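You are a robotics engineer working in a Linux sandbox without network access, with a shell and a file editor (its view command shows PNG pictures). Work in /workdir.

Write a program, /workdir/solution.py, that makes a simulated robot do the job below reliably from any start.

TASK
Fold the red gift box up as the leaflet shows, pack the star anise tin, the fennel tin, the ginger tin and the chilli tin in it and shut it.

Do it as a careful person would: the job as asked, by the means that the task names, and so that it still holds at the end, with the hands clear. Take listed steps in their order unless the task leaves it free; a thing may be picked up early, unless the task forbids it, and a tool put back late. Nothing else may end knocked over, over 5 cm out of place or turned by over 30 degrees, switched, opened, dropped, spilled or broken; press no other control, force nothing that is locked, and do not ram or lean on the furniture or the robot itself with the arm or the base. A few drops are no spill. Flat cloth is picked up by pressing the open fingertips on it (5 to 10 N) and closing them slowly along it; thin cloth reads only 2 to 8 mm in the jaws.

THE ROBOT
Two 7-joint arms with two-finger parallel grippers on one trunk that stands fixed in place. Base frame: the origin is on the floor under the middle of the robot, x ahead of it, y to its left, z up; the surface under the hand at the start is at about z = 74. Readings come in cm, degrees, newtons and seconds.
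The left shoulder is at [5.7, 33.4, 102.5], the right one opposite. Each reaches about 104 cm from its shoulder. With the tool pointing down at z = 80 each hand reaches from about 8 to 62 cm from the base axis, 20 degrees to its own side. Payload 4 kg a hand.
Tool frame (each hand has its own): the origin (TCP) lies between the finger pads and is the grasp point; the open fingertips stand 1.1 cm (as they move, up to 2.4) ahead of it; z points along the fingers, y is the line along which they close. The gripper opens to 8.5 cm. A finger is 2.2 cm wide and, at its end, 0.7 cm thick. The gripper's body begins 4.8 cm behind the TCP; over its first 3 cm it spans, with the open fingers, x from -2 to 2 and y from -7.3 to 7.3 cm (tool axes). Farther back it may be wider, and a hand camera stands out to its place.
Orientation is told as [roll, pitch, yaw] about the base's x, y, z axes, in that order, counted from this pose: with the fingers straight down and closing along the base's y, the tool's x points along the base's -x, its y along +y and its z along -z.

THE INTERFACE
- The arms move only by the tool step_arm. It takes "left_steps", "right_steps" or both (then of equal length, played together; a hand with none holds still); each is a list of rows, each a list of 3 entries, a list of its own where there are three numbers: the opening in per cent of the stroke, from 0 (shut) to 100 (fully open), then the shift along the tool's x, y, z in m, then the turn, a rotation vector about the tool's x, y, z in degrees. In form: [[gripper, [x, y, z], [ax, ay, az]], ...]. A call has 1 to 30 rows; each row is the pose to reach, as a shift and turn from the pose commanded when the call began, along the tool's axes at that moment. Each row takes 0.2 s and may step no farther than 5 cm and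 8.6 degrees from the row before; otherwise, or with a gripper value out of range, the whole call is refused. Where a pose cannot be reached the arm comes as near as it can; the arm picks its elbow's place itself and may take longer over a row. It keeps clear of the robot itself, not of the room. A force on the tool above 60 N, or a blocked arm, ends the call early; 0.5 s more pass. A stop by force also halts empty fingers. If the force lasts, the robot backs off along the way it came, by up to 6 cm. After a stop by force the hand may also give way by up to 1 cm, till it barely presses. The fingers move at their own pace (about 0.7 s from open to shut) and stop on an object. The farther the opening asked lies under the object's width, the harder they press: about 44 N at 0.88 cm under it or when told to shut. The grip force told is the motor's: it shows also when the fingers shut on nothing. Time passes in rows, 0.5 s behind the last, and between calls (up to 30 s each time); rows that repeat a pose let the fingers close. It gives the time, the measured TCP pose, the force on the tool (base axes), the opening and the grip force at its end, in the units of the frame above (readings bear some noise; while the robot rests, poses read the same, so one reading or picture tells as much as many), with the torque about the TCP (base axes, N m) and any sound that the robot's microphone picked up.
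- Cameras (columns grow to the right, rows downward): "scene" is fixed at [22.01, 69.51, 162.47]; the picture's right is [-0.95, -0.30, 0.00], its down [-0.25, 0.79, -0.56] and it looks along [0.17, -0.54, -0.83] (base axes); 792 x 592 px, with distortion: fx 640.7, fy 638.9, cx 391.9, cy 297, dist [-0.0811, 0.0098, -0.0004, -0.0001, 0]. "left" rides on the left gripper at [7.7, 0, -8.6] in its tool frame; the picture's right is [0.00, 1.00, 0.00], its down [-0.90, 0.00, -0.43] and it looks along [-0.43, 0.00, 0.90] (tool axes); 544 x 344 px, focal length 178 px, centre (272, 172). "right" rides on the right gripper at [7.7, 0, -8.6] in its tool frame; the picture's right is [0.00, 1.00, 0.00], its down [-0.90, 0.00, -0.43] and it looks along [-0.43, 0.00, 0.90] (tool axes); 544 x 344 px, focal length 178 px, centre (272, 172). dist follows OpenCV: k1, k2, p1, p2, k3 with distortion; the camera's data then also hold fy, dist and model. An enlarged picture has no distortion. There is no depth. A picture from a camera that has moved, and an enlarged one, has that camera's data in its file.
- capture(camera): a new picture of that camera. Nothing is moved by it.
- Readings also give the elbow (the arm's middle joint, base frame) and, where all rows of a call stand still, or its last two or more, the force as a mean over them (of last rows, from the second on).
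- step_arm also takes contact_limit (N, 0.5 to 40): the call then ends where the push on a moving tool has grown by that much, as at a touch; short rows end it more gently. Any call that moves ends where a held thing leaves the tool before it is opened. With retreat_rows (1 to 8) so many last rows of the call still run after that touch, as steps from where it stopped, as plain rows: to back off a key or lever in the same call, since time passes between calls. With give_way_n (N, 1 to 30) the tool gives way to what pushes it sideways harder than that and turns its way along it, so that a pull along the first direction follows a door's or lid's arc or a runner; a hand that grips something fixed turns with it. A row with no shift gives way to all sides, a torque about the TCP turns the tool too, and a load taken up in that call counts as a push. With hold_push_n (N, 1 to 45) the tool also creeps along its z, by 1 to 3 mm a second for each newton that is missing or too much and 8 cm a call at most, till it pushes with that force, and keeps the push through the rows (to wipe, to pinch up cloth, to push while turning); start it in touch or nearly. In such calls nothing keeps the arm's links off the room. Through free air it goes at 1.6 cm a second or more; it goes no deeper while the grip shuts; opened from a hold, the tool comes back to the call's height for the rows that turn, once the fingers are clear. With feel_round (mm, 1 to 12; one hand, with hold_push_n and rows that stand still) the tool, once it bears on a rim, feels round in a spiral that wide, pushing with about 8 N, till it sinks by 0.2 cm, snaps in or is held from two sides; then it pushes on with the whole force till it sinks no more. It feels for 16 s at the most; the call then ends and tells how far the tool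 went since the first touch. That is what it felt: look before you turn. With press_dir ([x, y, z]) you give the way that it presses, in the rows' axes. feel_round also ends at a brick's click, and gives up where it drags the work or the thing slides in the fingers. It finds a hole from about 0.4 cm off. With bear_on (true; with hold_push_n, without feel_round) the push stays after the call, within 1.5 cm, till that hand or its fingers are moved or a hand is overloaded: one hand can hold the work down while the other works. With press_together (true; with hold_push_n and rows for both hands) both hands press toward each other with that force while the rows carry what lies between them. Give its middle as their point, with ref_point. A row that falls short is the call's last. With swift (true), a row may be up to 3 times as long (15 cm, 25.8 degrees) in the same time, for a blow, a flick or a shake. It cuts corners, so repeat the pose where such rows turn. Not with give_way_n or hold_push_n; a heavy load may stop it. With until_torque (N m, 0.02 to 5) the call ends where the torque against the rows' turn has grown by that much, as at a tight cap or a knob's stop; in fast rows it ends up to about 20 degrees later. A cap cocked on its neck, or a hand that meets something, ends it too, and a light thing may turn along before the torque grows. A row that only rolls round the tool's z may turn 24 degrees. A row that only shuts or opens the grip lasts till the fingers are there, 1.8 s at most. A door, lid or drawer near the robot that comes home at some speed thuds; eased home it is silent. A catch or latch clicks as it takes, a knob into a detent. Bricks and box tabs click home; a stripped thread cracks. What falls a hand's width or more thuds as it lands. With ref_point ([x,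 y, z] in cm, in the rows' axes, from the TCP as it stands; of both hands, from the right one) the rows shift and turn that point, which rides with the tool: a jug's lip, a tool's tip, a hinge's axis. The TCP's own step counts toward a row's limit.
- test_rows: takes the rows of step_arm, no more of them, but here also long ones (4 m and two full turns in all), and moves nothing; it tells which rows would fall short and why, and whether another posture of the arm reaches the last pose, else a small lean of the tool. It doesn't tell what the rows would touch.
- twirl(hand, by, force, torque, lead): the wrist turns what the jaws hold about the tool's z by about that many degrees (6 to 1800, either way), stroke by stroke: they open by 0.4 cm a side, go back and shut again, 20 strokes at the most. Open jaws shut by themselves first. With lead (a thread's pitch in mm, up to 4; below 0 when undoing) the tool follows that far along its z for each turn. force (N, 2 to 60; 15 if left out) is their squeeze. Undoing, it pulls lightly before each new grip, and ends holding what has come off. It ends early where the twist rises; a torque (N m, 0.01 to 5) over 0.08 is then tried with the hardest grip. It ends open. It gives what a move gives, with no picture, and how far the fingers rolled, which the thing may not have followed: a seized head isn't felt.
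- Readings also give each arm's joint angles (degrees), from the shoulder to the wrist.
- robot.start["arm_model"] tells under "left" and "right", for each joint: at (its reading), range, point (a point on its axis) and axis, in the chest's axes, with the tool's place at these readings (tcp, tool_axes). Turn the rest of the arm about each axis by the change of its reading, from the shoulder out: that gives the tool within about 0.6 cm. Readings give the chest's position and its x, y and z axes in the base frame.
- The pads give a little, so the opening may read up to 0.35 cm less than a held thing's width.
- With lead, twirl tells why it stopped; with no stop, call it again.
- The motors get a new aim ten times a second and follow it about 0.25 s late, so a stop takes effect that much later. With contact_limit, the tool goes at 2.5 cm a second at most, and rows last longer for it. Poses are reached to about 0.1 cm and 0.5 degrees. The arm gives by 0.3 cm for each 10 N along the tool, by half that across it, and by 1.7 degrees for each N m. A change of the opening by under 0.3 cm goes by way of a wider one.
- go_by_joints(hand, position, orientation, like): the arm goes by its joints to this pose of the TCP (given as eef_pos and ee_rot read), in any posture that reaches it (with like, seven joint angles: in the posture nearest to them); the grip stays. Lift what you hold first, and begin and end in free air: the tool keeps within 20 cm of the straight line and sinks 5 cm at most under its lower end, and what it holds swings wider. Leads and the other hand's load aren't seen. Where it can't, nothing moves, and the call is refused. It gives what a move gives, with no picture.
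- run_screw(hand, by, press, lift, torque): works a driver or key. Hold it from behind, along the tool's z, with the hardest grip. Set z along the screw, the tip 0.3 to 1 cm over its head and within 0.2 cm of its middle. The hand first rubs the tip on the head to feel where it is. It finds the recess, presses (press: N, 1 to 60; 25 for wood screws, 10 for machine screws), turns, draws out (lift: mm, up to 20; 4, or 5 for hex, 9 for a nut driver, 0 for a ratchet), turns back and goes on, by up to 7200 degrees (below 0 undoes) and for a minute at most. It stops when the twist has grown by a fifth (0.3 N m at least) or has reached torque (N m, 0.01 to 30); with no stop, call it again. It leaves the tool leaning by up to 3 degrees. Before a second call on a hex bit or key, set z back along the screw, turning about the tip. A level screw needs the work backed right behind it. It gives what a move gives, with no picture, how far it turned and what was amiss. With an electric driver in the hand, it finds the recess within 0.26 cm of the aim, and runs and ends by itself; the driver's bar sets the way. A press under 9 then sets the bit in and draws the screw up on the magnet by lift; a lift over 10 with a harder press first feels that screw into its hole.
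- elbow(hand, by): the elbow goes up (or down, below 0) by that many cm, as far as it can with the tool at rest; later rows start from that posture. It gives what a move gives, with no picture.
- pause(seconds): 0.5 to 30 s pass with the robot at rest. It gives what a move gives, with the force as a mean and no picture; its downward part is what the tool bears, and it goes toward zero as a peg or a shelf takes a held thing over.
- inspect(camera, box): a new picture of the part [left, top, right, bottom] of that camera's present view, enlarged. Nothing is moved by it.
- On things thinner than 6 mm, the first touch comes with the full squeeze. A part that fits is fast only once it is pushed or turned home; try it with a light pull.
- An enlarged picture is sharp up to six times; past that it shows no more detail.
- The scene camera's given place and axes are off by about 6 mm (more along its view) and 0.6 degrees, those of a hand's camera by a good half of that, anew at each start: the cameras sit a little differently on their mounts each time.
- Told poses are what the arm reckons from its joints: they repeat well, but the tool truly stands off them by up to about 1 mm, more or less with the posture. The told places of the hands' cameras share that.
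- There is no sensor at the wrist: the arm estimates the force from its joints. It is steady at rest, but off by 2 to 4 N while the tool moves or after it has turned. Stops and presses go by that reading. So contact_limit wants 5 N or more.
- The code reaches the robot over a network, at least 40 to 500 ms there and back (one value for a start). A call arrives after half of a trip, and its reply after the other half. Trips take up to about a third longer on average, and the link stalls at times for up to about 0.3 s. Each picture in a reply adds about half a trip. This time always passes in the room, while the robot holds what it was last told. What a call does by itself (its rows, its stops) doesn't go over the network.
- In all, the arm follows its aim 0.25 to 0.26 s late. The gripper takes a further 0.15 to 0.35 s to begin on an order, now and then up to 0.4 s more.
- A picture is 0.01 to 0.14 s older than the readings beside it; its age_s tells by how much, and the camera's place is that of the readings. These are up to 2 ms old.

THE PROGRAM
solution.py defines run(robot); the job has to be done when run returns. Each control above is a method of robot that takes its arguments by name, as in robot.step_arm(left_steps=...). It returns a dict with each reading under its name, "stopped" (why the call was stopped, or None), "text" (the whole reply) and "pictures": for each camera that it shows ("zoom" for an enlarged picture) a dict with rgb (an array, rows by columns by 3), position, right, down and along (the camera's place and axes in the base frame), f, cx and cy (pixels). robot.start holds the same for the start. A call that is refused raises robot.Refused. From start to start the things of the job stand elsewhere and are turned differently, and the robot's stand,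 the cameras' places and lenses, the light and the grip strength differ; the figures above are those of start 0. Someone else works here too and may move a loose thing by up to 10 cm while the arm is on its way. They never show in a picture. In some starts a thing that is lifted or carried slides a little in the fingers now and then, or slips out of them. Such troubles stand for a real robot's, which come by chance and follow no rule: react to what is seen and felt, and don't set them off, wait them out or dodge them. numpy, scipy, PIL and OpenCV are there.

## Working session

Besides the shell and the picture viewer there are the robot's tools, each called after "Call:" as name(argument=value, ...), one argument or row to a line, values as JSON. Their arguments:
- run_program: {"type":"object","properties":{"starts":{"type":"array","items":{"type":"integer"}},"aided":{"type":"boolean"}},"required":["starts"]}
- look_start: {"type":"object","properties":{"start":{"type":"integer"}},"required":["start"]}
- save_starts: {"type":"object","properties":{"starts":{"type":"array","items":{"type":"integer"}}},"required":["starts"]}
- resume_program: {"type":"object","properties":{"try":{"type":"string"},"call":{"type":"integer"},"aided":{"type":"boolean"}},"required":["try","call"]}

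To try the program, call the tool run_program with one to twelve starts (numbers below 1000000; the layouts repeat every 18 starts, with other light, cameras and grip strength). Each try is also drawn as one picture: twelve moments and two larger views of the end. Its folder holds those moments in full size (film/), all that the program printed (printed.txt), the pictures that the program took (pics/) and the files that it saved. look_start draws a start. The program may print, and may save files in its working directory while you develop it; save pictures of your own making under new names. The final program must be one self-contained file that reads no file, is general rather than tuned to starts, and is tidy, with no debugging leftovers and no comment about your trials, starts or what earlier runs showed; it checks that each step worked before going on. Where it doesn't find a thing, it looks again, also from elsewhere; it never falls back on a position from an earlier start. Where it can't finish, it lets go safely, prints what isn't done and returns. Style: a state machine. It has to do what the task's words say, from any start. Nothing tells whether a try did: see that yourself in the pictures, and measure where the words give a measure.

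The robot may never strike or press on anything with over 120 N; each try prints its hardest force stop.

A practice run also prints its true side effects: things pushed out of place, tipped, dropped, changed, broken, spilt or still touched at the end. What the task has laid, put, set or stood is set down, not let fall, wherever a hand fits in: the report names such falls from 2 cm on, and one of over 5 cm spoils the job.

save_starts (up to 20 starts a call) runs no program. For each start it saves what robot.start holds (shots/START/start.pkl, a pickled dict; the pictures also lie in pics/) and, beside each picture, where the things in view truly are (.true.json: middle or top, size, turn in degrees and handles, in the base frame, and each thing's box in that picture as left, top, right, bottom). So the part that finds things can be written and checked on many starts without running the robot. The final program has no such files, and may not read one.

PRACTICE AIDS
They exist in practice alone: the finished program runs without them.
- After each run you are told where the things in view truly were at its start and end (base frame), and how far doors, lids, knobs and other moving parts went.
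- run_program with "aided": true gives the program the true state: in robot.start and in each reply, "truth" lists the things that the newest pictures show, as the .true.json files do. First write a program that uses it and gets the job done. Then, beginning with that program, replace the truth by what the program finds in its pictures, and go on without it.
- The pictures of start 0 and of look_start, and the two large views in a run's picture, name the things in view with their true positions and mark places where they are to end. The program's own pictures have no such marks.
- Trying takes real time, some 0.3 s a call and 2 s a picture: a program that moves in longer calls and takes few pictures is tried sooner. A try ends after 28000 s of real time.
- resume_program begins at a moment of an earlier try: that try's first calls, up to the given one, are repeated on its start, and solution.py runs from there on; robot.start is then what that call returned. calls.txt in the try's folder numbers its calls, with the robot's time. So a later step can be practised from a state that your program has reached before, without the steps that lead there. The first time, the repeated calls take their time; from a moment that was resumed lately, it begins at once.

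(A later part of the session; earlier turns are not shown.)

```bash
cd /workdir; cat src/3_eyes.py src/4_work.py
```

```text
# ------------------------------------------------------------------ seeing

PLACE = ("x", "y", "yaw")
BACKGROUND, CUT_EDGE, FIRST_FACE = 0, 1, 2


def sample(image, pixels):
    """The image's values at a 2-D array of pixel positions."""
    return cv2.remap(image, pixels.astype(np.float32), None, cv2.INTER_LINEAR)


class View:
    """A picture from a hand camera; the mount holds that camera's error in place and turn."""

    def __init__(self, picture, mount, blockers):
        self.mount = mount
        self.told_place = np.array(picture["position"], float)
        self.told_axes = np.array([picture[key] for key in ("right", "down", "along")], float).T
        self.focal = picture["f"]
        self.centre = np.array([picture["cx"], picture["cy"]]) - 0.5
        self.rgb = cv2.GaussianBlur(np.asarray(picture["rgb"], np.float32), (0, 0), 0.6) + 4
        self.paleness = np.minimum(self.rgb[..., 1] / self.rgb[..., 0], 0.95)
        self.red = np.clip((0.8 - self.paleness) / 0.18, 0, 1)
        self.clear = self.unblocked(*blockers)

    def camera(self):
        return (self.told_place + self.told_axes @ self.mount[:3],
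                self.told_axes @ from_rotvec(self.mount[3:]))

    def project(self, points):
        """The pixel positions and depths of points in the room."""
        place, axes = self.camera()
        local = (points - place) @ axes
        return self.centre + self.focal * local[..., :2] / np.maximum(local[..., 2:], 0.1), local[..., 2]

    def unblocked(self, centres, radii):
        """1 where no part of a hand stands in the picture, else 0."""
        height, width = self.red.shape
        pixels = np.stack(np.meshgrid(np.arange(2, width, 4), np.arange(2, height, 4)), -1)
        rays = np.dstack([pixels - self.centre, np.full(pixels.shape[:2], self.focal)])
        rays /= np.linalg.norm(rays, axis=2, keepdims=True)
        local = (centres - self.told_place) @ self.told_axes
        tangent = (local ** 2).sum(1) - (radii + 0.55) ** 2
        hit = (rays @ local[tangent > 0].T > np.sqrt(tangent[tangent > 0])).any(2)
        return cv2.resize((~hit).astype(np.float32), (width, height), interpolation=cv2.INTER_NEAREST)

    def faces(self, frames):
        """For each panel, +1 if the camera sees its inner face, else -1."""
        place = self.camera()[0]
        return {name: 1 if (place - shift) @ axes[:, 2] > CARD / 2 else -1
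                for name, (axes, shift) in frames.items()}

    def draw(self, box, stride=1):
        """What each pixel would show: the background, a cut edge or the face of a panel."""
        labels = np.zeros(self.red[::stride, ::stride].shape, np.uint8)
        nearness = np.zeros(labels.shape, np.float32)
        frames = box.frames()
        for label, (name, face) in enumerate(self.faces(frames).items(), FIRST_FACE):
            axes, shift = frames[name]
            outline = PANELS[name].outline + np.array([[face * UP], [-face * UP]]) * CARD / 2
            corners, depths = self.project(outline @ axes.T + shift)
            corners /= stride
            low = np.maximum(corners.min((0, 1)), 0).astype(int)
            high = np.minimum(corners.max((0, 1)) + 2, labels.shape[::-1]).astype(int)
            if depths.min() < 1 or (high <= low).any():
                continue
            patch = np.zeros((high - low)[::-1], np.uint8)
            fine = np.round((corners - low) * 16).astype(np.int32)
            cv2.fillConvexPoly(patch, cv2.convexHull(fine.reshape(-1, 2)), CUT_EDGE, shift=4)
            cv2.fillPoly(patch, fine[:1], label, shift=4)
            plane = np.linalg.lstsq(np.c_[corners[0] - low, np.ones(len(depths[0]))],
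                                    1 / depths[0], rcond=None)[0]
            near = np.add.outer(np.arange(len(patch)) * plane[1] + plane[2],
                                np.arange(len(patch.T)) * plane[0])
            near = near.clip(1 / depths[0].max(), 1 / depths[0].min())
            window = np.s_[low[1]:high[1], low[0]:high[0]]
            front = (patch > 0) & (near > nearness[window])
            np.copyto(labels[window], patch, where=front)
            np.copyto(nearness[window], near, where=front)
        return labels

    def misfit(self, box, stride=2):
        """Grows where red and model disagree, and where a face is unevenly shaded."""
        clear = self.clear[::stride, ::stride] > 0
        labels = self.draw(box, stride)[clear]
        red = self.red[::stride, ::stride][clear]
        face = labels >= FIRST_FACE
        shade = np.log(self.rgb[::stride, ::stride, 1][clear][face])
        labels, weight = labels[face], red[face]
        mean = np.bincount(labels, shade * weight) / (np.bincount(labels, weight) + 1e-6)
        return np.abs(red - face).sum() + weight @ np.minimum(np.abs(shade - mean[labels]), 0.4)

    def missing(self, box):
        """The number of pixels that should be red and are not, and of all that should be."""
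        face = (self.draw(box) >= FIRST_FACE) * self.clear
        face = cv2.erode(face, np.ones((5, 5)))
        return np.array([(face * (self.red < 0.2)).sum(), face.sum()])

    def edges(self, box, reach):
        """Pairs points on the model's outlines with the nearby end of the red in the picture.

        Gives a function for the pixel distances of the pairs, and the number of points tried.
        """
        frames = box.frames()
        faces = np.array(list(self.faces(frames).values()))[RIM.panel, None]
        points = RIM.point + faces * UP * CARD / 2

        def pixels_of(frames, points, panel):
            axes, shifts = (np.array(part)[panel] for part in zip(*frames.values()))
            return self.project(np.einsum("nij,nj->ni", axes, points) + shifts)[0]

        pixels = pixels_of(frames, points, RIM.panel)
        along = pixels_of(frames, points + 0.05 * RIM.along, RIM.panel) - pixels
        outward = faces * along[:, ::-1] * [-1, 1] / (np.linalg.norm(along, axis=1)[:, None] + 1e-9)
        steps = np.arange(-reach - 3, reach + 4.0)
        lines = pixels[:, None] + steps[:, None] * outward[:, None]
        labels = cv2.remap(self.draw(box), lines.astype(np.float32), None, cv2.INTER_NEAREST)
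        tried = ((labels[:, reach + 1] == RIM.panel + FIRST_FACE) & (labels[:, reach + 5] < FIRST_FACE)
                 & (sample(self.clear, lines).min(1) > 0.99))

        rise = np.maximum(np.gradient(sample(self.paleness, lines), axis=1), 0)
        merit = rise * np.roll(sample(self.red, lines), 3, 1) * np.exp(-(steps / reach) ** 2)
        peak = merit[:, 3:-3].argmax(1)[:, None] + np.arange(1, 6)
        rise = np.take_along_axis(rise, peak, 1)
        found = tried & (merit[:, 3:-3].max(1) > 0.02) & (rise.sum(1) > 0.15)
        weights = rise[found] ** 2
        offsets = (weights * steps[peak[found]]).sum(1) / weights.sum(1)

        def distances(frames):
            moved = pixels_of(frames, points[found], RIM.panel[found]) - pixels[found]
            return (moved * outward[found]).sum(1) - offsets

        return distances, tried.sum()

    def from_above(self, image, grid):
        """The image laid onto a level grid of points, and where that grid is in view."""
        pixels = self.project(grid)[0]
        return sample(image, pixels), sample(self.clear, pixels) > 0.99


def trace_rim():
    """Points along all panels' outlines, with their panel's number and the outline's direction."""
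    entries = []
    for number, panel in enumerate(PANELS.values()):
        for a, b in zip(panel.outline, np.roll(panel.outline, -1, 0)):
            entries += [(number, point, unit(b - a))
                        for point in np.linspace(a, b, 1 + int(np.linalg.norm(b - a) / 0.35))[1:-1]]
    return namedtuple("Rim", "panel point along")(*map(np.array, zip(*entries)))


RIM = trace_rim()


def level_grid(low, high, z, pitch):
    x, y = np.meshgrid(*(np.arange(a, b, pitch) for a, b in zip(low, high)), indexing="ij")
    return np.dstack([x, y, np.full(x.shape, z)])


def find_blank(views):
    """The flat blank's rough pose, from its shape among the red patches on the table."""
    grid = level_grid((-20, -80), (110, 100), TABLE + CARD, 1)
    votes = sum((2 * red - 1) * seen for red, seen in (view.from_above(view.red, grid) for view in views))
    votes = np.clip(votes, -1, 1).astype(np.float32)
    rated = []
    for yaw in range(-180, 180, 4):
        shape = np.zeros((73, 73), np.float32)
        for panel in PANELS.values():
            outline = (panel.outline @ turn(UP, yaw).T)[:, 1::-1] + 36
            cv2.fillPoly(shape, [np.round(outline).astype(np.int32)], 1)
        pattern = 2 * shape - cv2.dilate(shape, np.ones((7, 7)))
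        score = cv2.filter2D(votes, -1, pattern / np.abs(pattern).sum())
        x, y, _ = grid.reshape(-1, 3)[score.argmax()]
        rated.append((score.max(), x, y, yaw))
    score, *place = max(rated)
    return Box.flat(*place) if score > 0.5 else None


def scan(views, box, ranges):
    """Try out values for one quantity after the other and keep what fits the pictures best."""
    def misfit(guess):
        return sum(view.misfit(guess) for view in views)

    least = misfit(box)
    for names, changes in ranges:
        start = box
        for change in changes:
            guess = start.but({name: start[name] + change * share for name, share in names.items()})
            if all(-60 < guess[name] < 135 for name in names if name in HINGES):
                value = misfit(guess)
                if value < least - 8:
                    least, box = value, guess
    return least, box


def refine(views, box, spreads, mounts=(), reaches=(9, 6, 4, 3, 3)):
    """Fit the outlines to the pictures; also gives the share of them that was found in place.

    Spreads tell how far each quantity may be off. The mounts listed are corrected as well.
    """
    names = list(spreads)
    spread = np.r_[[spreads[name] for name in names], [0.3, 0.3, 0.4, 0.4, 0.4, 0.4] * len(mounts)]
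    prior = np.r_[[box[name] for name in names], np.zeros(6 * len(mounts))]
    values = np.concatenate([prior[:len(names)], *mounts])

    def adopt(values):
        for mount, part in zip(mounts, values[len(names):].reshape(-1, 6)):
            mount[:] = part
        return box.but(dict(zip(names, values)))

    def distances(values, matches):
        frames = adopt(values).frames()
        return np.concatenate([match(frames) for match in matches])

    for reach in reaches:
        matches, tried = zip(*(view.edges(adopt(values), reach) for view in views))
        error = distances(values, matches)
        slope = np.stack([distances(values + step, matches) - error
                          for step in np.eye(len(values)) * 0.01], 1) / 0.01
        change = np.zeros(len(values))
        for scale in (reach, reach / 2, reach / 4, reach / 4):
            weighted = slope.T * 0.1 / (1 + ((error + slope @ change) / scale) ** 2)
            change = np.linalg.solve(weighted @ slope + np.diag(spread ** -2),
                                     (prior - values) / spread ** 2 - weighted @ error)
        values = values + change
    share = (np.abs(distances(values, matches)) < 1.5).sum() / max(sum(tried), 50)
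    return adopt(values), share


Tin = namedtuple("Tin", "top colour")


def find_tins(views, low, high, height=TABLE + 3.5):
    """The round lids that lie at a height between two corners, the clearest first."""
    pitch = 0.15
    grid = level_grid(np.subtract(low, 3), np.add(high, 3), height, pitch)
    scores, weights, pictures = [], [], []
    for view in views:
        rgb, seen = view.from_above(view.rgb, grid)
        seen = cv2.erode(seen.astype(np.float32), np.ones((5, 5)))
        shade = np.log(rgb + 15)
        dx, dy = (cv2.Sobel(shade, -1, *order) / 8 for order in ((0, 1), (1, 0)))
        xx, xy, yy = (cv2.GaussianBlur((a * b).sum(2), (0, 0), 0.8)
                      for a, b in ((dx, dx), (dx, dy), (dy, dy)))
        strength = seen / (xx + yy + 0.04 ** 2)
        score, weight = np.zeros((2, *seen.shape), np.float32)
        for angle in np.arange(40) * np.pi / 20:
            c, s = np.cos(angle), np.sin(angle)
            shift = np.round(-np.array([c, s]) * (TIN_RADIUS - 0.05) / pitch).astype(int)
            radial = ((xx - yy) * (c * c - s * s) + xy * 4 * c * s) * strength
            score += np.roll(radial, shift, (0, 1)) / 40
            weight += np.roll(seen, shift, (0, 1)) / 40
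        scores.append(score * (weight > 0.6))
        weights.append(weight * (weight > 0.6))
        pictures.append(cv2.blur(rgb, (17, 17)))
    score = cv2.GaussianBlur(sum(scores) / np.maximum(sum(weights), 0.8), (0, 0), 0.7)
    tins = []
    while score.max() > 0.5:
        spot = np.unravel_index(score.argmax(), score.shape)
        colours = [picture[spot] for picture, weight in zip(pictures, weights) if weight[spot]]
        if colours:
            tins.append(Tin(grid[spot], min(colours, key=min)))
        score[np.linalg.norm(grid - grid[spot], axis=2) < 4] = 0
    return tins


# ------------------------------------------- keeping track of the workplace

TINS = ("star anise", "fennel", "ginger", "chilli")
TIN_HUES = (17, 125, 48, 15)
TIN_SLOTS = ((-3.3, 3.0), (3.3, 3.0), (-3.3, -2.3), (3.3, -2.3))
FACING = -90.0       # the yaw at which the front wall faces the robot


def side_hinges(side):
    return [f"{side} {name}" for name in ("outer", "top", "inner", "front ear", "back ear")]


class Bench:
    """What is known of the box and the tins, and the looks and moves that all steps share."""

    def __init__(self, robot):
        self.robot = robot
        self.hands = Hands(robot)
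        self.mounts = {hand: np.zeros(6) for hand in HANDS}
        self.box = None
        self.expected = {}      # what the present step is meant to change in the box
        self.locked = set()     # the side walls whose tabs are home
        self.loose_tins, self.packed_tins = [], []
        self.far_limit = None   # the table is known to be free up to this x

    def things(self):
        """Balls round the box and the tins."""
        dots = self.box.dots() if self.box else np.zeros((0, 3))
        tins = [tin.top - UP * TIN_HEIGHT / 2 for tin in self.loose_tins + self.packed_tins]
        return np.vstack([dots, *tins]), np.r_[np.full(len(dots), 0.2), np.full(len(tins), 2.7)]

    def travel(self, hand, pose, later=None):
        self.hands.travel(hand, pose, self.things(), later)

    def view(self, hand, points=None):
        """A new picture from a hand, enlarged round the points if some are given."""
        pose = self.hands.measured(hand)
        if points is None:
            picture = self.robot.capture(camera=hand)["pictures"][hand]
        else:
            x, y, z = ((points - pose.place) @ pose.axes - CAMERA_PLACE).T
            depth = np.maximum(0.9 * z - 0.43 * x, 1)
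            pixels = (178 * np.array([y, -0.9 * x - 0.43 * z]) / depth).T + (272, 172)
            low = np.clip(pixels.min(0) - 14, 0, (480, 300))
            high = np.clip(pixels.max(0) + 14, low + 40, (544, 344))
            picture = self.robot.inspect(
                camera=hand, box=[int(value) for value in (*low, *high)])["pictures"]["zoom"]
        blockers = zip(*(self.hands.measured(each).balls() for each in HANDS))
        return View(picture, self.mounts[hand], map(np.concatenate, blockers))

    def station(self, hand, box, roll=0):
        """The pose beside the box from which a hand looks at it."""
        out = -SIGN[hand] * V
        axes = leaning(out - 0.3 * U, 31, turn(UP, SIGN[hand] * (roll - 7) - 15) @ -U)
        return Pose(np.array([np.clip(box["x"] - 3, 36, 44), box["y"], TABLE + 25]) + 19 * out, axes, 0.0)

    def settle_at(self, hand, pose):
        """Go to a pose in free air and bring the elbow back up if it has wandered."""
        self.travel(hand, pose)
        if np.abs(self.hands.joints(hand) - self.hands.arms[hand].posture(pose)).max() > 15:
            self.hands.by_joints(hand, pose)

    def stand_back(self, roll=0):
        for hand in sorted(HANDS, key=lambda each: -self.hands.aim[each].place[2]):
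            self.settle_at(hand, self.station(hand, self.box, roll))

    def overview(self, hand, x, y):
        """A picture from high over a place on the table."""
        self.settle_at(hand, Pose(np.array([x, y, TABLE + 32]), leaning(-U, 4, -U - SIGN[hand] * V / 2), 0.0))
        return self.view(hand)

    def survey(self):
        """Find the blank, and measure on it how the cameras sit on their mounts."""
        self.box = None
        for x, y in ((42, 36), (50, 44), (36, 26)):
            views = [self.overview("left", x, y), self.overview("right", x, -0.8 * y)]
            box = find_blank(views)
            if box:
                break
        require(box, "the blank is not to be seen")
        self.box = box
        for roll in (170, 85, 0):
            self.stand_back(roll)
            views += [self.view(hand, box.dots()) for hand in HANDS]
        self.box, share = refine(views, box, {"x": 3, "y": 3, "yaw": 6, "z": 0.03},
                                 list(self.mounts.values()), (12, 9, 6, 4, 3, 3))
        require(share > 0.75 and all(self.agrees([view], self.box) for view in views),
                "the pictures of the blank do not agree")
        self.locate_tins(views)
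        self.far_limit = self.box.dots()[:, 0].max() - 2

    def locate_tins(self, views):
        """Find the tins that are not packed yet, looking from other places if some are missing."""
        wanted = len(TINS) - len(self.packed_tins)
        places = [("right", 42, -28), ("right", 42, -5), ("right", 36, -42), ("left", 42, 36)]
        while True:
            tins = find_tins(views, (14, -60), (70, 50)) if views else []
            tins = [tin for tin in tins if not self.in_box(tin)][:wanted]
            if len(tins) == wanted or not places:
                break
            views = views[-1:] + [self.overview(*places.pop(0))]
        self.loose_tins = tins
        require(tins, "no tin is to be seen")

    def in_box(self, tin):
        return (np.abs(self.box.local(tin.top)[:2]) < (EAR_HINGE, HALF_DEPTH)).all()

    def agrees(self, views, box):
        """Whether red is seen where the model has it; tins and print cover some of the card."""
        missing, total = sum(view.missing(box) for view in views)
        return missing <= total * (0.25 if len(self.locked) == 2 else 0.025) + 60

    def fit(self, views, widely):
        """The box that fits the pictures best, and whether it fits them well."""
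        fixed = [name for side in self.locked for name in side_hinges(side)]
        changed = [name for name in HINGES if name not in fixed and (widely or name in self.expected)]
        near = [({name: 1}, (-2, -1.2, -0.6, 0.6, 1.2, 2)) for name in PLACE]
        far = [({name: 1}, range(-12, 13)) for name in "xyxy"] + [({"yaw": 3}, range(-12, 13))]
        coarse = [({name: 7}, range(-19, 20)) for name in changed]
        fine = [({name: 3}, range(-4, 5)) for name in changed]
        guesses = [self.box.but(self.expected), self.box][:1 + bool(self.expected)]
        if widely:
            rated = [scan(views, guess, far * 2 + coarse + near + fine) for guess in guesses]
        else:
            rated = [scan(views, guess, near) for guess in guesses]
        box = scan(views, min(rated, key=lambda entry: entry[0])[1], coarse + fine)[1]
        folded = [name for name in HINGES if name not in fixed and abs(box[name]) > 2]
        box, share = refine(views, box, {"x": 2, "y": 2, "yaw": 5, **dict.fromkeys(folded + changed, 6)})
        return box, share > 0.55 and self.agrees(views, box)

    def look(self):
        """Step back and measure the box; if that fails, search wider and from other angles."""
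        for roll, widely in ((0, False), (0, True), (60, True), (170, True)):
            self.stand_back(roll)
            dots = None if widely else np.vstack([self.box.dots(), self.box.but(self.expected).dots()])
            views = [self.view(hand, dots) for hand in HANDS]
            box, good = self.fit(views, widely)
            if good:
                break
        require(good, "the box cannot be made out")
        self.box, self.expected = box, {}
        if len(self.locked) == 2 and box["lid"] < 15:
            tins = find_tins(views, box.origin[:2] - 10, box.origin[:2] + 10)
            self.packed_tins = [tin for tin in tins if self.in_box(tin)]

    def approach(self, *moves):
        """Bring the hands to poses near the box and make sure that it is still in its place."""
        for move in moves:
            self.travel(*move)
        views = [self.view(hand) for hand in HANDS]
        box = refine(views, self.box, {"x": 0.5, "y": 0.5, "yaw": 2}, reaches=(8, 5, 3))[0]
        require(self.agrees(views, self.box) and np.linalg.norm(box.origin - self.box.origin) < 0.4,
                "the box is no longer where it was")

    def hold(self, hand, pose, force):
        """Hold the box down with the shut fingers."""
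        self.hands.move(hand, pose.shifted(UP * 1.0), step=2)
        self.hands.press(hand, force, keep=True)
        height = self.hands.measured(hand).place[2] - pose.place[2]
        require(abs(height) < 1 and self.hands.force(hand)[2] > force / 2, "the box is not held")

    def pinch(self, hand, what):
        require(0.12 < self.hands.grip(hand, 0.0) < 0.6, f"the fingers missed {what}")

    def let_go(self):
        """Release what the fingers hold and draw the hands back from the box."""
        for hand in HANDS:
            try:
                pose = self.hands.measured(hand)
                if 0.1 < pose.opening < 7:
                    self.hands.grip(hand, pose.opening + 1.2)
                self.hands.resync(hand)
                if pose.tip()[2] < TABLE + 20:
                    self.hands.move(hand, self.hands.aim[hand].backed(8).shifted(UP), step=1.5)
            except (Trouble, self.robot.Refused) as trouble:
                print(f"The {hand} hand could not draw back: {trouble}")
```

```bash
cd /workdir; cat src/5_steps.py src/6_job.py
```

```text
# ---------------------------------------------------------------- the steps

def edge_lift(box, flap, length, squeeze, camera, angles):
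    """Upright fingers that press on a flap's free edge, carry it up and push it over."""
    axes = tool_axes(-UP, camera)
    return [box.pose(flap.point(angle, length - squeeze, -0.25) + flap.flat * HALF_FINGER, axes)
            for angle in angles]


def over_edge(box, flap, length, camera):
    return edge_lift(box, flap, length, -0.8, camera, [0])[0].shifted(UP * 5)


def ear_pinch(box, side, wall_angle, ear_angle, grasp, opening=0.0):
    """Fingers round a back ear; the grasp is (radius, height, slope, camera sign)."""
    radius, height, slope, camera = grasp
    ear = ear_flap(side, "back", wall_angle, height)
    wall = wall_flap("back").along(wall_angle)
    axes = tool_axes(-swing(ear.along(ear_angle), wall, slope), camera * wall)
    return box.pose(ear.point(ear_angle, radius, 0), axes, opening)


class Folder(Bench):
    """The steps of the job. Card springs back, so each crease is bent well past its angle."""

    def ease(self, paths):
        """How well the arms can follow their paths and keep clear of each other."""
        arms = self.hands.arms
        poses = {hand: paths.get(hand) or [self.station(hand, self.box)] for hand in HANDS}
        balls = [[arms[hand].balls(pose) for pose in poses[hand]] for hand in HANDS]
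        room = min(gap(left, right) for left, right in product(*balls))
        return min(30 + room, 5 * room + 10,
                   *(arms[hand].ease(pose) for hand in paths for pose in paths[hand]))

    def meet_edge(self, hand, flap, length, camera, squeeze, force=0):
        """Come down beside a flat flap and press on its edge; gives the squeeze it took."""
        def at(squeeze):
            return edge_lift(self.box, flap, length, squeeze, camera, [0])[0]

        self.hands.move(hand, at(-0.8).shifted(UP * 0.7), step=2)
        self.hands.move(hand, at(-0.7), at(squeeze), step=0.3, rest=2)
        while force and squeeze < 1.5:
            missing = force - self.hands.force(hand) @ self.box.axes @ flap.flat
            if missing < 2:
                break
            squeeze += min(0.5, 0.045 * missing)
            self.hands.move(hand, at(squeeze), step=0.2, rest=2)
        return squeeze

    def raise_front_wall(self):
        """One hand holds the base; the other lifts the wall by its edge and bends it over."""
        box, hands = self.box, self.hands

        def plan(hand, u, toward):
            wall = wall_flap("front", u)
            bend = []
            for angle in span(56, 178, 7):
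                lean = np.interp(angle, (50, 100), (0, 20))
                tip = wall.point(angle, 5) + swing(-V, -UP, lean) * HALF_FINGER
                bend.append(box.pose(tip, leaning(-V, lean, -V)))
            hover = over_edge(box, wall, WALL, -V)
            holder = box.pose(np.array([u + 2 * toward, 3.5, 0.7]), leaning(toward * U, 45, V))
            rating = self.ease({hand: [hover, bend[-1]], OTHER[hand]: [holder]}) - 0.3 * u * toward
            return rating, hand, wall, hover, bend, holder

        _, hand, wall, hover, bend, holder = max(
            (plan(*choice) for choice in product(HANDS, (-3.5, 3.5), (-1, 1))), key=lambda entry: entry[0])
        self.approach((OTHER[hand], holder.shifted(UP * 5)), (hand, hover))
        self.expected = {"front": 85, "left front ear": -35, "right front ear": -35}
        self.hold(OTHER[hand], holder, 42)
        squeeze = self.meet_edge(hand, wall, WALL, -V, 0.3, force=18)
        hands.move(hand, *edge_lift(box, wall, WALL, squeeze, -V, span(3, 50, 4)))
        hands.move(hand, *bend, step=0.7, rest=2)
        self.robot.pause(seconds=15)
        hands.move(hand, *bend[::-1], bend[0].shifted(UP * 7), step=1.5)
        hands.move(OTHER[hand], holder.shifted(UP * 10))

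    def slide(self, x, y):
        """Pinch the front wall and slide the box to a place where it faces the robot."""
        box, hands = self.box, self.hands
        goal = {"x": x, "y": y, "yaw": box["yaw"] + wrap(FACING - box["yaw"])}

        def footprint(stage):
            dots = stage.dots()
            return dots[dots[:, 2] < TABLE + 1]

        # On the way the card keeps off the far and the right side, where other things stand.
        ends = np.vstack([footprint(box), footprint(box.but(goal))])
        far = max(self.far_limit, footprint(box.but(goal))[:, 0].max())
        stages = [box]
        for share in np.linspace(0, 1, 13):
            stage = box.but({name: box[name] + share * (goal[name] - box[name]) for name in goal})
            stage["x"] -= max(0, footprint(stage)[:, 0].max() - far)
            stage["y"] += max(0, ends[:, 1].min() - footprint(stage)[:, 1].min())
            stages.append(stage)

        def plan(hand, u, camera):
            wall = wall_flap("front", u)
            axes = tool_axes(-wall.along(box["front"]), camera * U)
            path = [stage.pose(wall.point(box["front"], 3.75, 0), axes) for stage in stages]
            return self.ease({hand: path[::4] + path[-1:]}), hand, path

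        _, hand, path = max((plan(*choice) for choice in product(HANDS, (-4, 4), (-1, 1))),
                            key=lambda entry: entry[0])
        aside = max(stages, key=lambda stage: SIGN[hand] * stage["y"])
        self.approach((OTHER[hand], self.station(OTHER[hand], aside).shifted(SIGN[hand] * V * 4)),
                      (hand, path[0].opened(4.2).backed(6), path[len(path) // 2]))
        hands.move(hand, path[0].opened(4.2).backed(-0.15), step=1.5)
        self.pinch(hand, "the front wall")
        self.expected = goal
        hands.move(hand, *path, step=0.8, turning=3)
        hands.grip(hand, 4.2)
        hands.move(hand, hands.aim[hand].backed(8))
        self.box = stages[-1]

    def lift_back_ear(self):
        """Stand the left back ear up, so that it makes a handle for the back wall."""
        box, ear = self.box, ear_flap("left", "back", 0, 2.5)
        holder = box.pose(np.array([6, 8.65, 0.6]), leaning(U, 35, -U))
        lift = edge_lift(box, ear, EAR, 0.4, U, span(3, 50, 4))
        bend = edge_lift(box, ear, EAR, 1.5, U, span(56, 94, 7))
        self.approach(("right", holder.shifted(UP * 5)), ("left", over_edge(box, ear, EAR, U)))
        self.expected = {"left back ear": 45}
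        self.hold("right", holder, 35)
        self.meet_edge("left", ear, EAR, U, 0.4)
        self.hands.move("left", *lift, *bend, step=0.7, rest=2)
        away = bend[0].shifted(box.axes @ (-2, 0, 1))
        self.hands.move("left", away, away.shifted(UP * 7), step=1.5)
        self.hands.move("right", holder.shifted(UP * 10))

    def raise_back_wall(self):
        """Pinch the raised ear and roll the back wall, with the lid, up and over by it."""
        box, hands = self.box, self.hands
        first_wall, first_ear = box["back"], max(box["left back ear"], 40)

        def pinch(angle, opening=0.0, radius=2.3):
            ear = np.interp(angle, (first_wall, 90, 160), (first_ear, 0, -35))
            pose = ear_pinch(box, "left", angle, ear, (radius, 2.3, 23, 1), opening)
            return pose.shifted(UP * np.interp(angle, (30, 90), (0, 0.15)))

        holder = box.pose(np.array([19, 0, CARD]), tool_axes(-UP, -V))
        self.approach(("right", holder.shifted(UP * 5)), ("left", pinch(first_wall, 3.5, 9), pinch(70)))
        self.expected = {"back": 61, "left back ear": 0, "right back ear": -15}
        self.hold("right", holder, 30)
        hands.move("left", pinch(first_wall, 2.6), step=1)
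        self.pinch("left", "the back ear")
        hands.move("left", *map(pinch, span(first_wall, 140, 6)), rest=2)
        hands.move("left", *map(pinch, span(140, 62, 7)))
        hands.grip("left", 2.6)
        hands.move("left", pinch(62, 2.6, 11))
        hands.move("right", holder.shifted(UP * 10))

    def fold_ear(self, side, end):
        """Push an ear in from the side while the other hand holds the far side panel."""
        box, out = self.box, SIGN[side] * U

        def push(angle):
            toward = swing(out, -SIGN[end] * V, np.interp(angle, (90, 150), (0, 70)))
            axes = leaning(toward, np.interp(angle, (40, 110), (62, 18)), -out)
            corners = TIP_CORNERS @ axes.T
            ear = ear_flap(side, end, box[end], np.interp(angle, (40, 110), (2.4, 0.7)))
            along, normal = ear.along(max(angle, 0)), ear.normal(max(angle, 0))
            tip = (ear.point(angle, EAR, 0) - along * np.interp(angle, (0, 90), (1.9, 1.3))
                   - normal * (CARD / 2 + (corners @ normal).max()))
            tip[2] = max(tip[2], 0.6 - corners[:, 2].min())
            return box.pose(tip, axes)

        name = f"{side} {end} ear"
        first = min(box[name] - 28, 40)
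        holder = box.pose(-19 * out + UP * CARD, tool_axes(-UP, -V - U))
        self.approach((OTHER[side], holder.shifted(UP * 5)), (side, push(first).backed(6), push(90)))
        self.expected = {name: 84}
        self.hold(OTHER[side], holder, 25)
        self.hands.move(side, *map(push, span(first, 157, 7.5)), step=2, rest=4)
        self.hands.move(side, *map(push, span(157, 60, 7.5)), push(60).backed(9), step=2)
        self.hands.move(OTHER[side], holder.shifted(UP * 10))

    def side_finger(self, side, contact, lean, roll=0, opening=0.0, thickness=0.75):
        """Fingers that lean outward and touch a point with their innermost corner."""
        out = SIGN[side] * U
        corner = swing(HALF_FINGER, opening / 2 + thickness, roll)
        return self.box.pose(contact + swing(out, -UP, lean) * corner,
                             leaning(out, lean, swing(-U, -V, roll)), opening)

    def fold_side_wall(self, side):
        """Raise the outer wall, roll the inner wall over the ears and click its tabs home."""
        box, hands, helper = self.box, self.hands, OTHER[side]
        out, line = SIGN[side] * U, -0.8 * V
        inner = Flap(line + out * 16.76 + UP * CARD / 2, out, UP)
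        holder = box.pose(-3 * out + (0, -0.6, 0.6), leaning(-out, 33, out))
        self.approach((helper, holder.backed(6)), (side, over_edge(box, inner, 6.24, -U)))
        self.expected = {**dict.fromkeys(side_hinges(side), 90), "front": 88, "back": 88}
        self.hold(helper, holder, 35)
        if box[side + " outer"] < 5 and box[side + " top"] + box[side + " inner"] < 10:
            self.meet_edge(side, inner, 6.24, -U, 0.7)
            hands.move(side, *edge_lift(box, inner, 6.24, 0.75, -U, [1, 2, *span(4, 50, 4)]), rest=1)
            hands.move(side, *edge_lift(box, inner, 6.24, -2.3, -U, [48]), step=0.6)
        self.raise_outer_wall(side, line)

        # The first wall only passes over the ears if the back wall is held upright meanwhile.
        if not self.locked:
            def pinch(angle, opening=0.0):
                ear = min(box[helper + " back ear"], 80)
                return ear_pinch(box, helper, angle, ear, (3.6, 2.8, 76, -1), opening)

            hands.move(helper, holder.backed(9))
            self.travel(helper, pinch(box["back"], 3.0).backed(7))
            hands.move(helper, pinch(box["back"], 3.0), step=1.5)
            self.pinch(helper, "the far back ear")
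            hands.move(helper, *map(pinch, span(box["back"], 91, 4)), rest=1)
        self.roll_inner_wall(side, line)
        if not self.locked:
            hands.grip(helper, 3.0)
        self.locked.add(side)
        self.box = box.but(self.expected)
        hands.move(helper, hands.aim[helper].backed(10))

    def raise_outer_wall(self, side, line):
        """Slip under the lifted edge, raise the whole side and bend its upper half inward."""
        out = SIGN[side] * U
        outer = Flap(line + out * SIDE_HINGE + UP * CARD / 2, out, UP)
        top = Flap(outer.point(90, WALL, 0), out, UP)
        path = [self.side_finger(side, line + out * (SIDE_END + beyond) + UP * height, 10)
                for beyond, height in ((1.5, 4), (0.6, 0.45), (-0.25, 0.45))]
        for angle in (*range(3, 13), *span(13, 90, 5)):
            radius = np.interp(angle, (3, 7, 13), (12.4, 11.6, 8.8))
            lean = np.interp(angle, (3, 7, 13, 45, 90), (10, 32, 50, 50, 35))
            path.append(self.side_finger(side, outer.point(angle, radius), lean))
        for angle in span(90, 150, 4):
            contact = top.point(angle, np.interp(angle, (125, 150), (2, 2.8)),
                                np.interp(angle, (90, 120, 150), (-0.15, 0.6, 0)))
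            path.append(self.side_finger(side, contact, np.interp(angle, (90, 150), (35, 5))))
        self.hands.move(side, *path, step=1, rest=1)

    def roll_inner_wall(self, side, line):
        """Straddle the wall, squeeze it, and rock it till the tabs click into their slots."""
        box, hands, out = self.box, self.hands, SIGN[side] * U
        ridge = Flap(line + out * EAR_HINGE + UP * 6.3, out, UP)

        def over(angle, radius, lean, opening=0.0, roll=90):
            contact = ridge.point(angle, radius, -np.interp(angle, (90, 180, 270), (0.47, 0.62, 0.5)))
            return self.side_finger(side, contact, lean, roll, opening,
                                    np.interp(angle, (160, 200), (0.75, 0)))

        def squeeze(angle):
            radius = np.interp(angle, (205, 250), (4.3, 5.2))
            opening = np.interp(angle, (185, 215), (1.25, 0.65)) + swing(radius, 0.55, angle - 180)
            return over(angle, radius, np.interp(angle, (200, 250), (12, -3)), opening)

        hands.move(side, *(over(150, 2.8, 5, roll=roll) for roll in span(0, 90, 7.5)), rest=1)
        hands.move(side, *(over(*key) for key in np.linspace((150, 2.8, 5), (180, 2, -4), 7)),
                   *(over(angle, 2, -4) for angle in span(184, 200, 4)), rest=1)
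        hands.move(side, *(over(*key) for key in np.linspace((200, 2, -4, 0), (180, 3.15, -8, 2.8), 8)),
                   *(over(*key) for key in np.linspace((180, 3.3, -8, 3.15), (180, 4.3, -8, 5.6), 8)),
                   rest=2)
        hands.move(side, over(185, 4.3, 12, 5.6), turning=3)
        hands.move(side, *map(squeeze, span(185, 225, 3.7)), rest=2)
        hands.move(side, *map(squeeze, span(225, 252, 2.5)), rest=2)
        hands.clicks = 0
        hands.grip(side, 0.0)
        for lean, height in ((5, 1.25), (-3, 1.1)) * 6:
            require(hands.width(side) > 0.7, "the inner wall got away from the fingers")
            if hands.clicks >= 2:
                break
            u = SIDE_HINGE + CARD / 2 - hands.width(side) / 2 + max(0, -lean) * 0.065
            hands.move(side, box.pose(line + out * u + UP * height, leaning(out, lean, -V)),
                       turning=2, rest=2)
        require(hands.clicks, "the tabs did not click")
        hands.grip(side, 4.2)
        hands.move(side, hands.aim[side].shifted(UP * 7))
        hands.grip(side, 0.0)
        above = box.pose(line + out * 9.95 + UP * 6.8, tool_axes(-UP, -V))
        hands.move(side, above)
        hands.press(side, 25)
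        hands.move(side, above.shifted(UP * 5))

    def base_holder(self, hand):
        out = SIGN[hand] * U
        return self.box.pose(np.array([0, -2.3, CARD]), leaning(out - 0.2 * V, 15, out / 2 - V if hand == "left" else -V))

    def fold_wing(self, side):
        """Push a wing round with one finger, then squeeze it against the lid."""
        box, out = self.box, SIGN[side] * U
        lid = lid_flap(box["back"], SIGN[side] * WING_HINGE)
        along, inward = lid.along(box["lid"]), lid.normal(box["lid"])
        axes = tool_axes(-swing(along, out, 60), along)
        corners = np.array([(x, np.sign(axes[:, 1] @ inward) * y, z) for x in (-HALF_FINGER, HALF_FINGER)
                            for y, z in ((0, 0), (0.75, 0), (1.3, -0.6))]) @ axes.T

        def push(angle):
            wing = Flap(lid.hinge + along * np.interp(angle, (50, 110), (5, 7.4)), out, inward)
            pad = (wing.point(angle, 3.6, -CARD / 2 - (corners @ wing.normal(angle)).max())
                   + inward * np.interp(angle, (0, 20, 50, 95), (0, 1.5, 1.2, 0)))
            opening = (pad - lid.hinge) @ inward + np.interp(angle, (90, 125), (2, 0.2))
            opening = min(5.2, opening) if angle > 90 else 5.2
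            return box.pose(pad - inward * opening / 2, axes, opening)

        first = min(box[side + " wing"] - 18, 50)
        holder = self.base_holder(OTHER[side])
        self.approach((OTHER[side], holder.backed(8)), (side, push(first).backed(7)))
        self.expected = {side + " wing": 89, "lid": box["lid"]}
        self.hold(OTHER[side], holder, 35)
        self.hands.move(side, *map(push, span(first, 165, 6)), step=2, rest=5)
        self.hands.move(side, *map(push, span(165, 70, 8)), push(70).backed(7))
        self.hands.move(OTHER[side], holder.backed(9))

    def crease_tuck(self):
        """Pinch the tuck flap and bend it forward while bending the lid back."""
        box, hands = self.box, self.hands

        def pinch(lid_angle, angle, opening=0.0):
            tuck = tuck_flap(lid_flap(box["back"], 1), lid_angle)
            wrist = swing(U, tuck.along(angle), 65)
            axes = tool_axes(-wrist, np.cross(wrist, tuck.normal(angle)))
            return box.pose(tuck.point(angle, 1.5, 0), axes, opening)

        now, bent, relaxed = (box["lid"], box["tuck"]), (-55, 115), (-27, 57)
        holder = self.base_holder("left")
        self.approach(("left", holder.backed(8)), ("right", pinch(*now, 5.0).backed(7)))
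        self.expected = {"lid": -18, "tuck": 53}
        self.hold("left", holder, 35)
        hands.move("right", pinch(*now, 5.0), step=2)
        self.pinch("right", "the tuck flap")
        hands.move("right", *(pinch(*key) for key in np.linspace(now, bent, 20)), rest=4)
        hands.move("right", *(pinch(*key) for key in np.linspace(bent, relaxed, 10)))
        hands.grip("right", 4.2)
        hands.move("right", hands.aim["right"].backed(8))
        hands.move("left", holder.backed(8))

    def next_tin(self):
        """The loose tin whose colour is most like that of the next one on the list."""
        def rank(tin):
            hue, _, brightness = cv2.cvtColor(tin.colour[None, None], cv2.COLOR_RGB2HSV)[0, 0]
            number = np.abs(wrap(hue - np.array(TIN_HUES[:3]))).argmin()
            return len(TINS) if number == 0 and self.packed_tins else number, brightness

        return min(self.loose_tins, key=rank)

    def pack_tin(self, name):
        """Pick the next tin up and set it down on a free place in the box."""
        box, hands = self.box, self.hands
        packed = [box.local(tin.top)[:2] for tin in self.packed_tins]
        slots = [slot for slot in TIN_SLOTS if all(np.linalg.norm(slot - at) > 4.7 for at in packed)]
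        require(slots, "there is no free place in the box")
        axes = box.axes @ leaning(-V, 10, -V)

        def grasp(top, spin=0):
            return Pose(top + UP * (0.1 - tip_ahead(4.6) + 2.0), turn(UP, spin) @ axes, 6.6)

        def handiness(spin):
            arm, pose = hands.arms["right"], grasp(tin.top, spin)
            return min(arm.ease(pose), 15) - abs(arm.posture(pose)[6] - arm.posture(put)[6]) / 20

        u, v = slots[0]
        put = grasp(box.point((u, v, CARD + TIN_HEIGHT)))
        self.locate_tins([])
        tin = self.next_tin()
        spin = max(range(0, 360, 20), key=handiness)
        self.travel("right", grasp(tin.top, spin).shifted(UP * 5))
        around = tin.top + 5 * np.array([U, V, -U, -V])
        seen = find_tins([self.view("right", around)], tin.top[:2] - 1.5, tin.top[:2] + 1.5)
        require(seen, f"the {name} tin is no longer where it was")
        pick = grasp(seen[0].top, spin)
        hands.move("right", pick.shifted(UP * 3), pick, step=1.5)
        require(4.2 < hands.grip("right", 3.0) < 4.9, f"the fingers missed the {name} tin")
        self.loose_tins = [other for other in self.loose_tins if other is not tin]

        entry = grasp(box.point((u, -2.3, CARD + TIN_HEIGHT + 7.5)))
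        way = [pick.shifted(UP * 7.5), entry, put.shifted(UP * 4.5), put.shifted(UP * 1.2)]
        hands.move("right", *(pose.opened(3.0) for pose in way), step=2.5, carrying=True)
        hands.touch("right", put.opened(3.0).shifted(-UP * 0.25), 6)
        hands.grip("right", 5.3)
        hands.move("right", *(pose.opened(5.3) for pose in (put.shifted(UP * 4.5), entry)), step=2)

    def shut_lid(self):
        """Push the lid over, squeeze the tuck flap behind the front wall and press the lid home."""
        box, hands = self.box, self.hands
        lid = lid_flap(90, -1)

        def push(angle):
            axes = leaning(V, 10, -U)
            corners = TIP_CORNERS @ axes.T
            corner = corners[np.argmax(corners @ lid.normal(angle))] * (0, 1, 1)
            return box.pose(lid.point(angle, LID - 1.5) - corner, axes)

        def between(rear, way, opening):
            return box.pose(rear + way * opening / 2, tool_axes(np.cross(U, way), -U), opening)

        def straddle(lid_angle, tuck_angle, behind, ahead):
            rear = lid.point(lid_angle, LID - behind)
            way = tuck_flap(lid, lid_angle).point(tuck_angle, ahead) - rear
            return between(rear, unit(way), np.linalg.norm(way))

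        first = min(box["back"] + box["lid"] - 105, 45)
        holder = box.pose(np.array([10.6, -1, 6.3]), leaning(U, 25, U))
        self.approach(("right", holder.backed(5)), ("left", push(first).shifted(UP * 7)))
        self.expected = {"lid": 90, "tuck": 90}
        self.hold("right", holder, 25)
        hands.move("left", *map(push, span(first, 55, 5)), step=2)
        hands.move("left", between(lid.point(55, LID), swing(-V, UP, 5), 0.0),
                   *(straddle(55, 58, 1.5 * f, 2.5 * f) for f in span(0.1, 1, 0.1)), step=0.4, rest=2)
        keys = np.array([(55, 58, 1.5, 2.5), (52, 82, 3, 3.4), (52, 112, 4.5, 3.6),
                         (62, 112, 4.5, 3.4), (71, 108, 4.5, 3.1)])
        hands.move("left", *(straddle(*key) for a, b in zip(keys, keys[1:])
                             for key in np.linspace(a, b, 8)), rest=1)
        down = [between(lid.point(angle, LID - 4.5), -V, 7.0) for angle in span(72, 92, 3)]
        hands.move("left", *down, turning=3, rest=2)
        hands.move("left", down[-1].shifted(UP * 12))
        hands.move("right", holder.backed(8))


# -------------------------------------------------------- the state machine

class State(Enum):
    SURVEY = "find the blank and the tins"
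    LOOK = "see how the box stands"
    FRONT_WALL = "raise the front wall"
    SLIDE = "slide the box to x {:.0f}, y {:.0f}"
    HANDLE = "lift a back ear"
    BACK_WALL = "raise the back wall"
    EAR = "fold the {} {} ear in"
    SIDE_WALL = "fold and lock the {} side wall"
    WING = "fold the {} lid wing"
    TUCK = "crease the tuck flap"
    TIN = "pack the {} tin"
    LID = "shut the lid"
    DONE = "done"


class Job(Folder):
    """Alternates between a step and a look that tells which step is due next."""

    ATTEMPTS = 5

    def __init__(self, robot):
        super().__init__(robot)
        self.actions = {
            State.SURVEY: self.survey, State.LOOK: self.look, State.FRONT_WALL: self.raise_front_wall,
            State.SLIDE: self.slide, State.HANDLE: self.lift_back_ear, State.BACK_WALL: self.raise_back_wall,
            State.EAR: self.fold_ear, State.SIDE_WALL: self.fold_side_wall, State.WING: self.fold_wing,
            State.TUCK: self.crease_tuck, State.TIN: self.pack_tin, State.LID: self.shut_lid}
        self.attempts = Counter()

    def at_place(self, x, y, steps):
        """The steps, led by a slide if the box is not at the place that they need."""
        off = np.hypot(self.box["x"] - x, self.box["y"] - y) > 2.5 or abs(wrap(self.box["yaw"] - FACING)) > 5
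        return [(State.SLIDE, round(x), round(y))] + steps if steps and off else steps

    def steps_due(self):
        """What is left to do, in order, as states with their arguments."""
        if self.far_limit is None:
            return [(State.SURVEY,)]
        box = self.box
        sides = [side for side in ("right", "left") if side not in self.locked]
        front = [(State.FRONT_WALL,)] * (box["front"] < 76 and not self.locked)
        back = [(State.HANDLE,)] * (box["left back ear"] < 30) + [(State.BACK_WALL,)]
        walls = [(State.EAR, side, end) for side in sides[::-1] for end in ("front", "back")
                 if box[f"{side} {end} ear"] < 74]
        walls += [(State.SIDE_WALL, side) for side in sides]
        rest = [(State.WING, side) for side in HANDS if box[side + " wing"] < 80]
        rest += [(State.TUCK,)] * (box["tuck"] < 30)
        rest += [(State.TIN, name) for name in TINS[len(self.packed_tins):]]
        rest += [(State.LID,)] * (box["back"] + box["lid"] < 177)

        # The box is folded well clear of the tins, and packed near them.
        tins_y = max((tin.top[1] for tin in self.loose_tins), default=-np.inf)
        fold_y = np.clip(tins_y + 34, 28.5, 31)
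        pack_y = np.clip(tins_y + 20, 16, 18)
        return (front
                + self.at_place(np.clip(self.far_limit - 29.6, 31, 40), fold_y, back * (box["back"] < 45))
                + self.at_place(43, fold_y, walls) + self.at_place(44, pack_y, rest))

    def run(self):
        state, *arguments = self.steps_due()[0]
        while state is not State.DONE:
            title = state.value.format(*arguments)
            self.attempts[title] += 1
            if self.attempts[title] > self.ATTEMPTS:
                left = [step.value.format(*more) for step, *more in self.steps_due()]
                print(f"Giving up: could not {title}. Not done: {'; '.join(left)}.")
                return
            try:
                self.actions[state](*arguments)
            except (Trouble, self.robot.Refused) as trouble:
                print(f"Trying to {title}: {trouble}")
                self.let_go()
                state, arguments = state if state is State.SURVEY else State.LOOK, ()
                continue
            if state in (State.SURVEY, State.LOOK):
                del self.attempts[title]
                state, *arguments = (self.steps_due() or [(State.DONE,)])[0]
            else:
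                state, arguments = State.LOOK, ()
        print("The box is folded, packed and shut.")


def run(robot):
    Job(robot).run()
```

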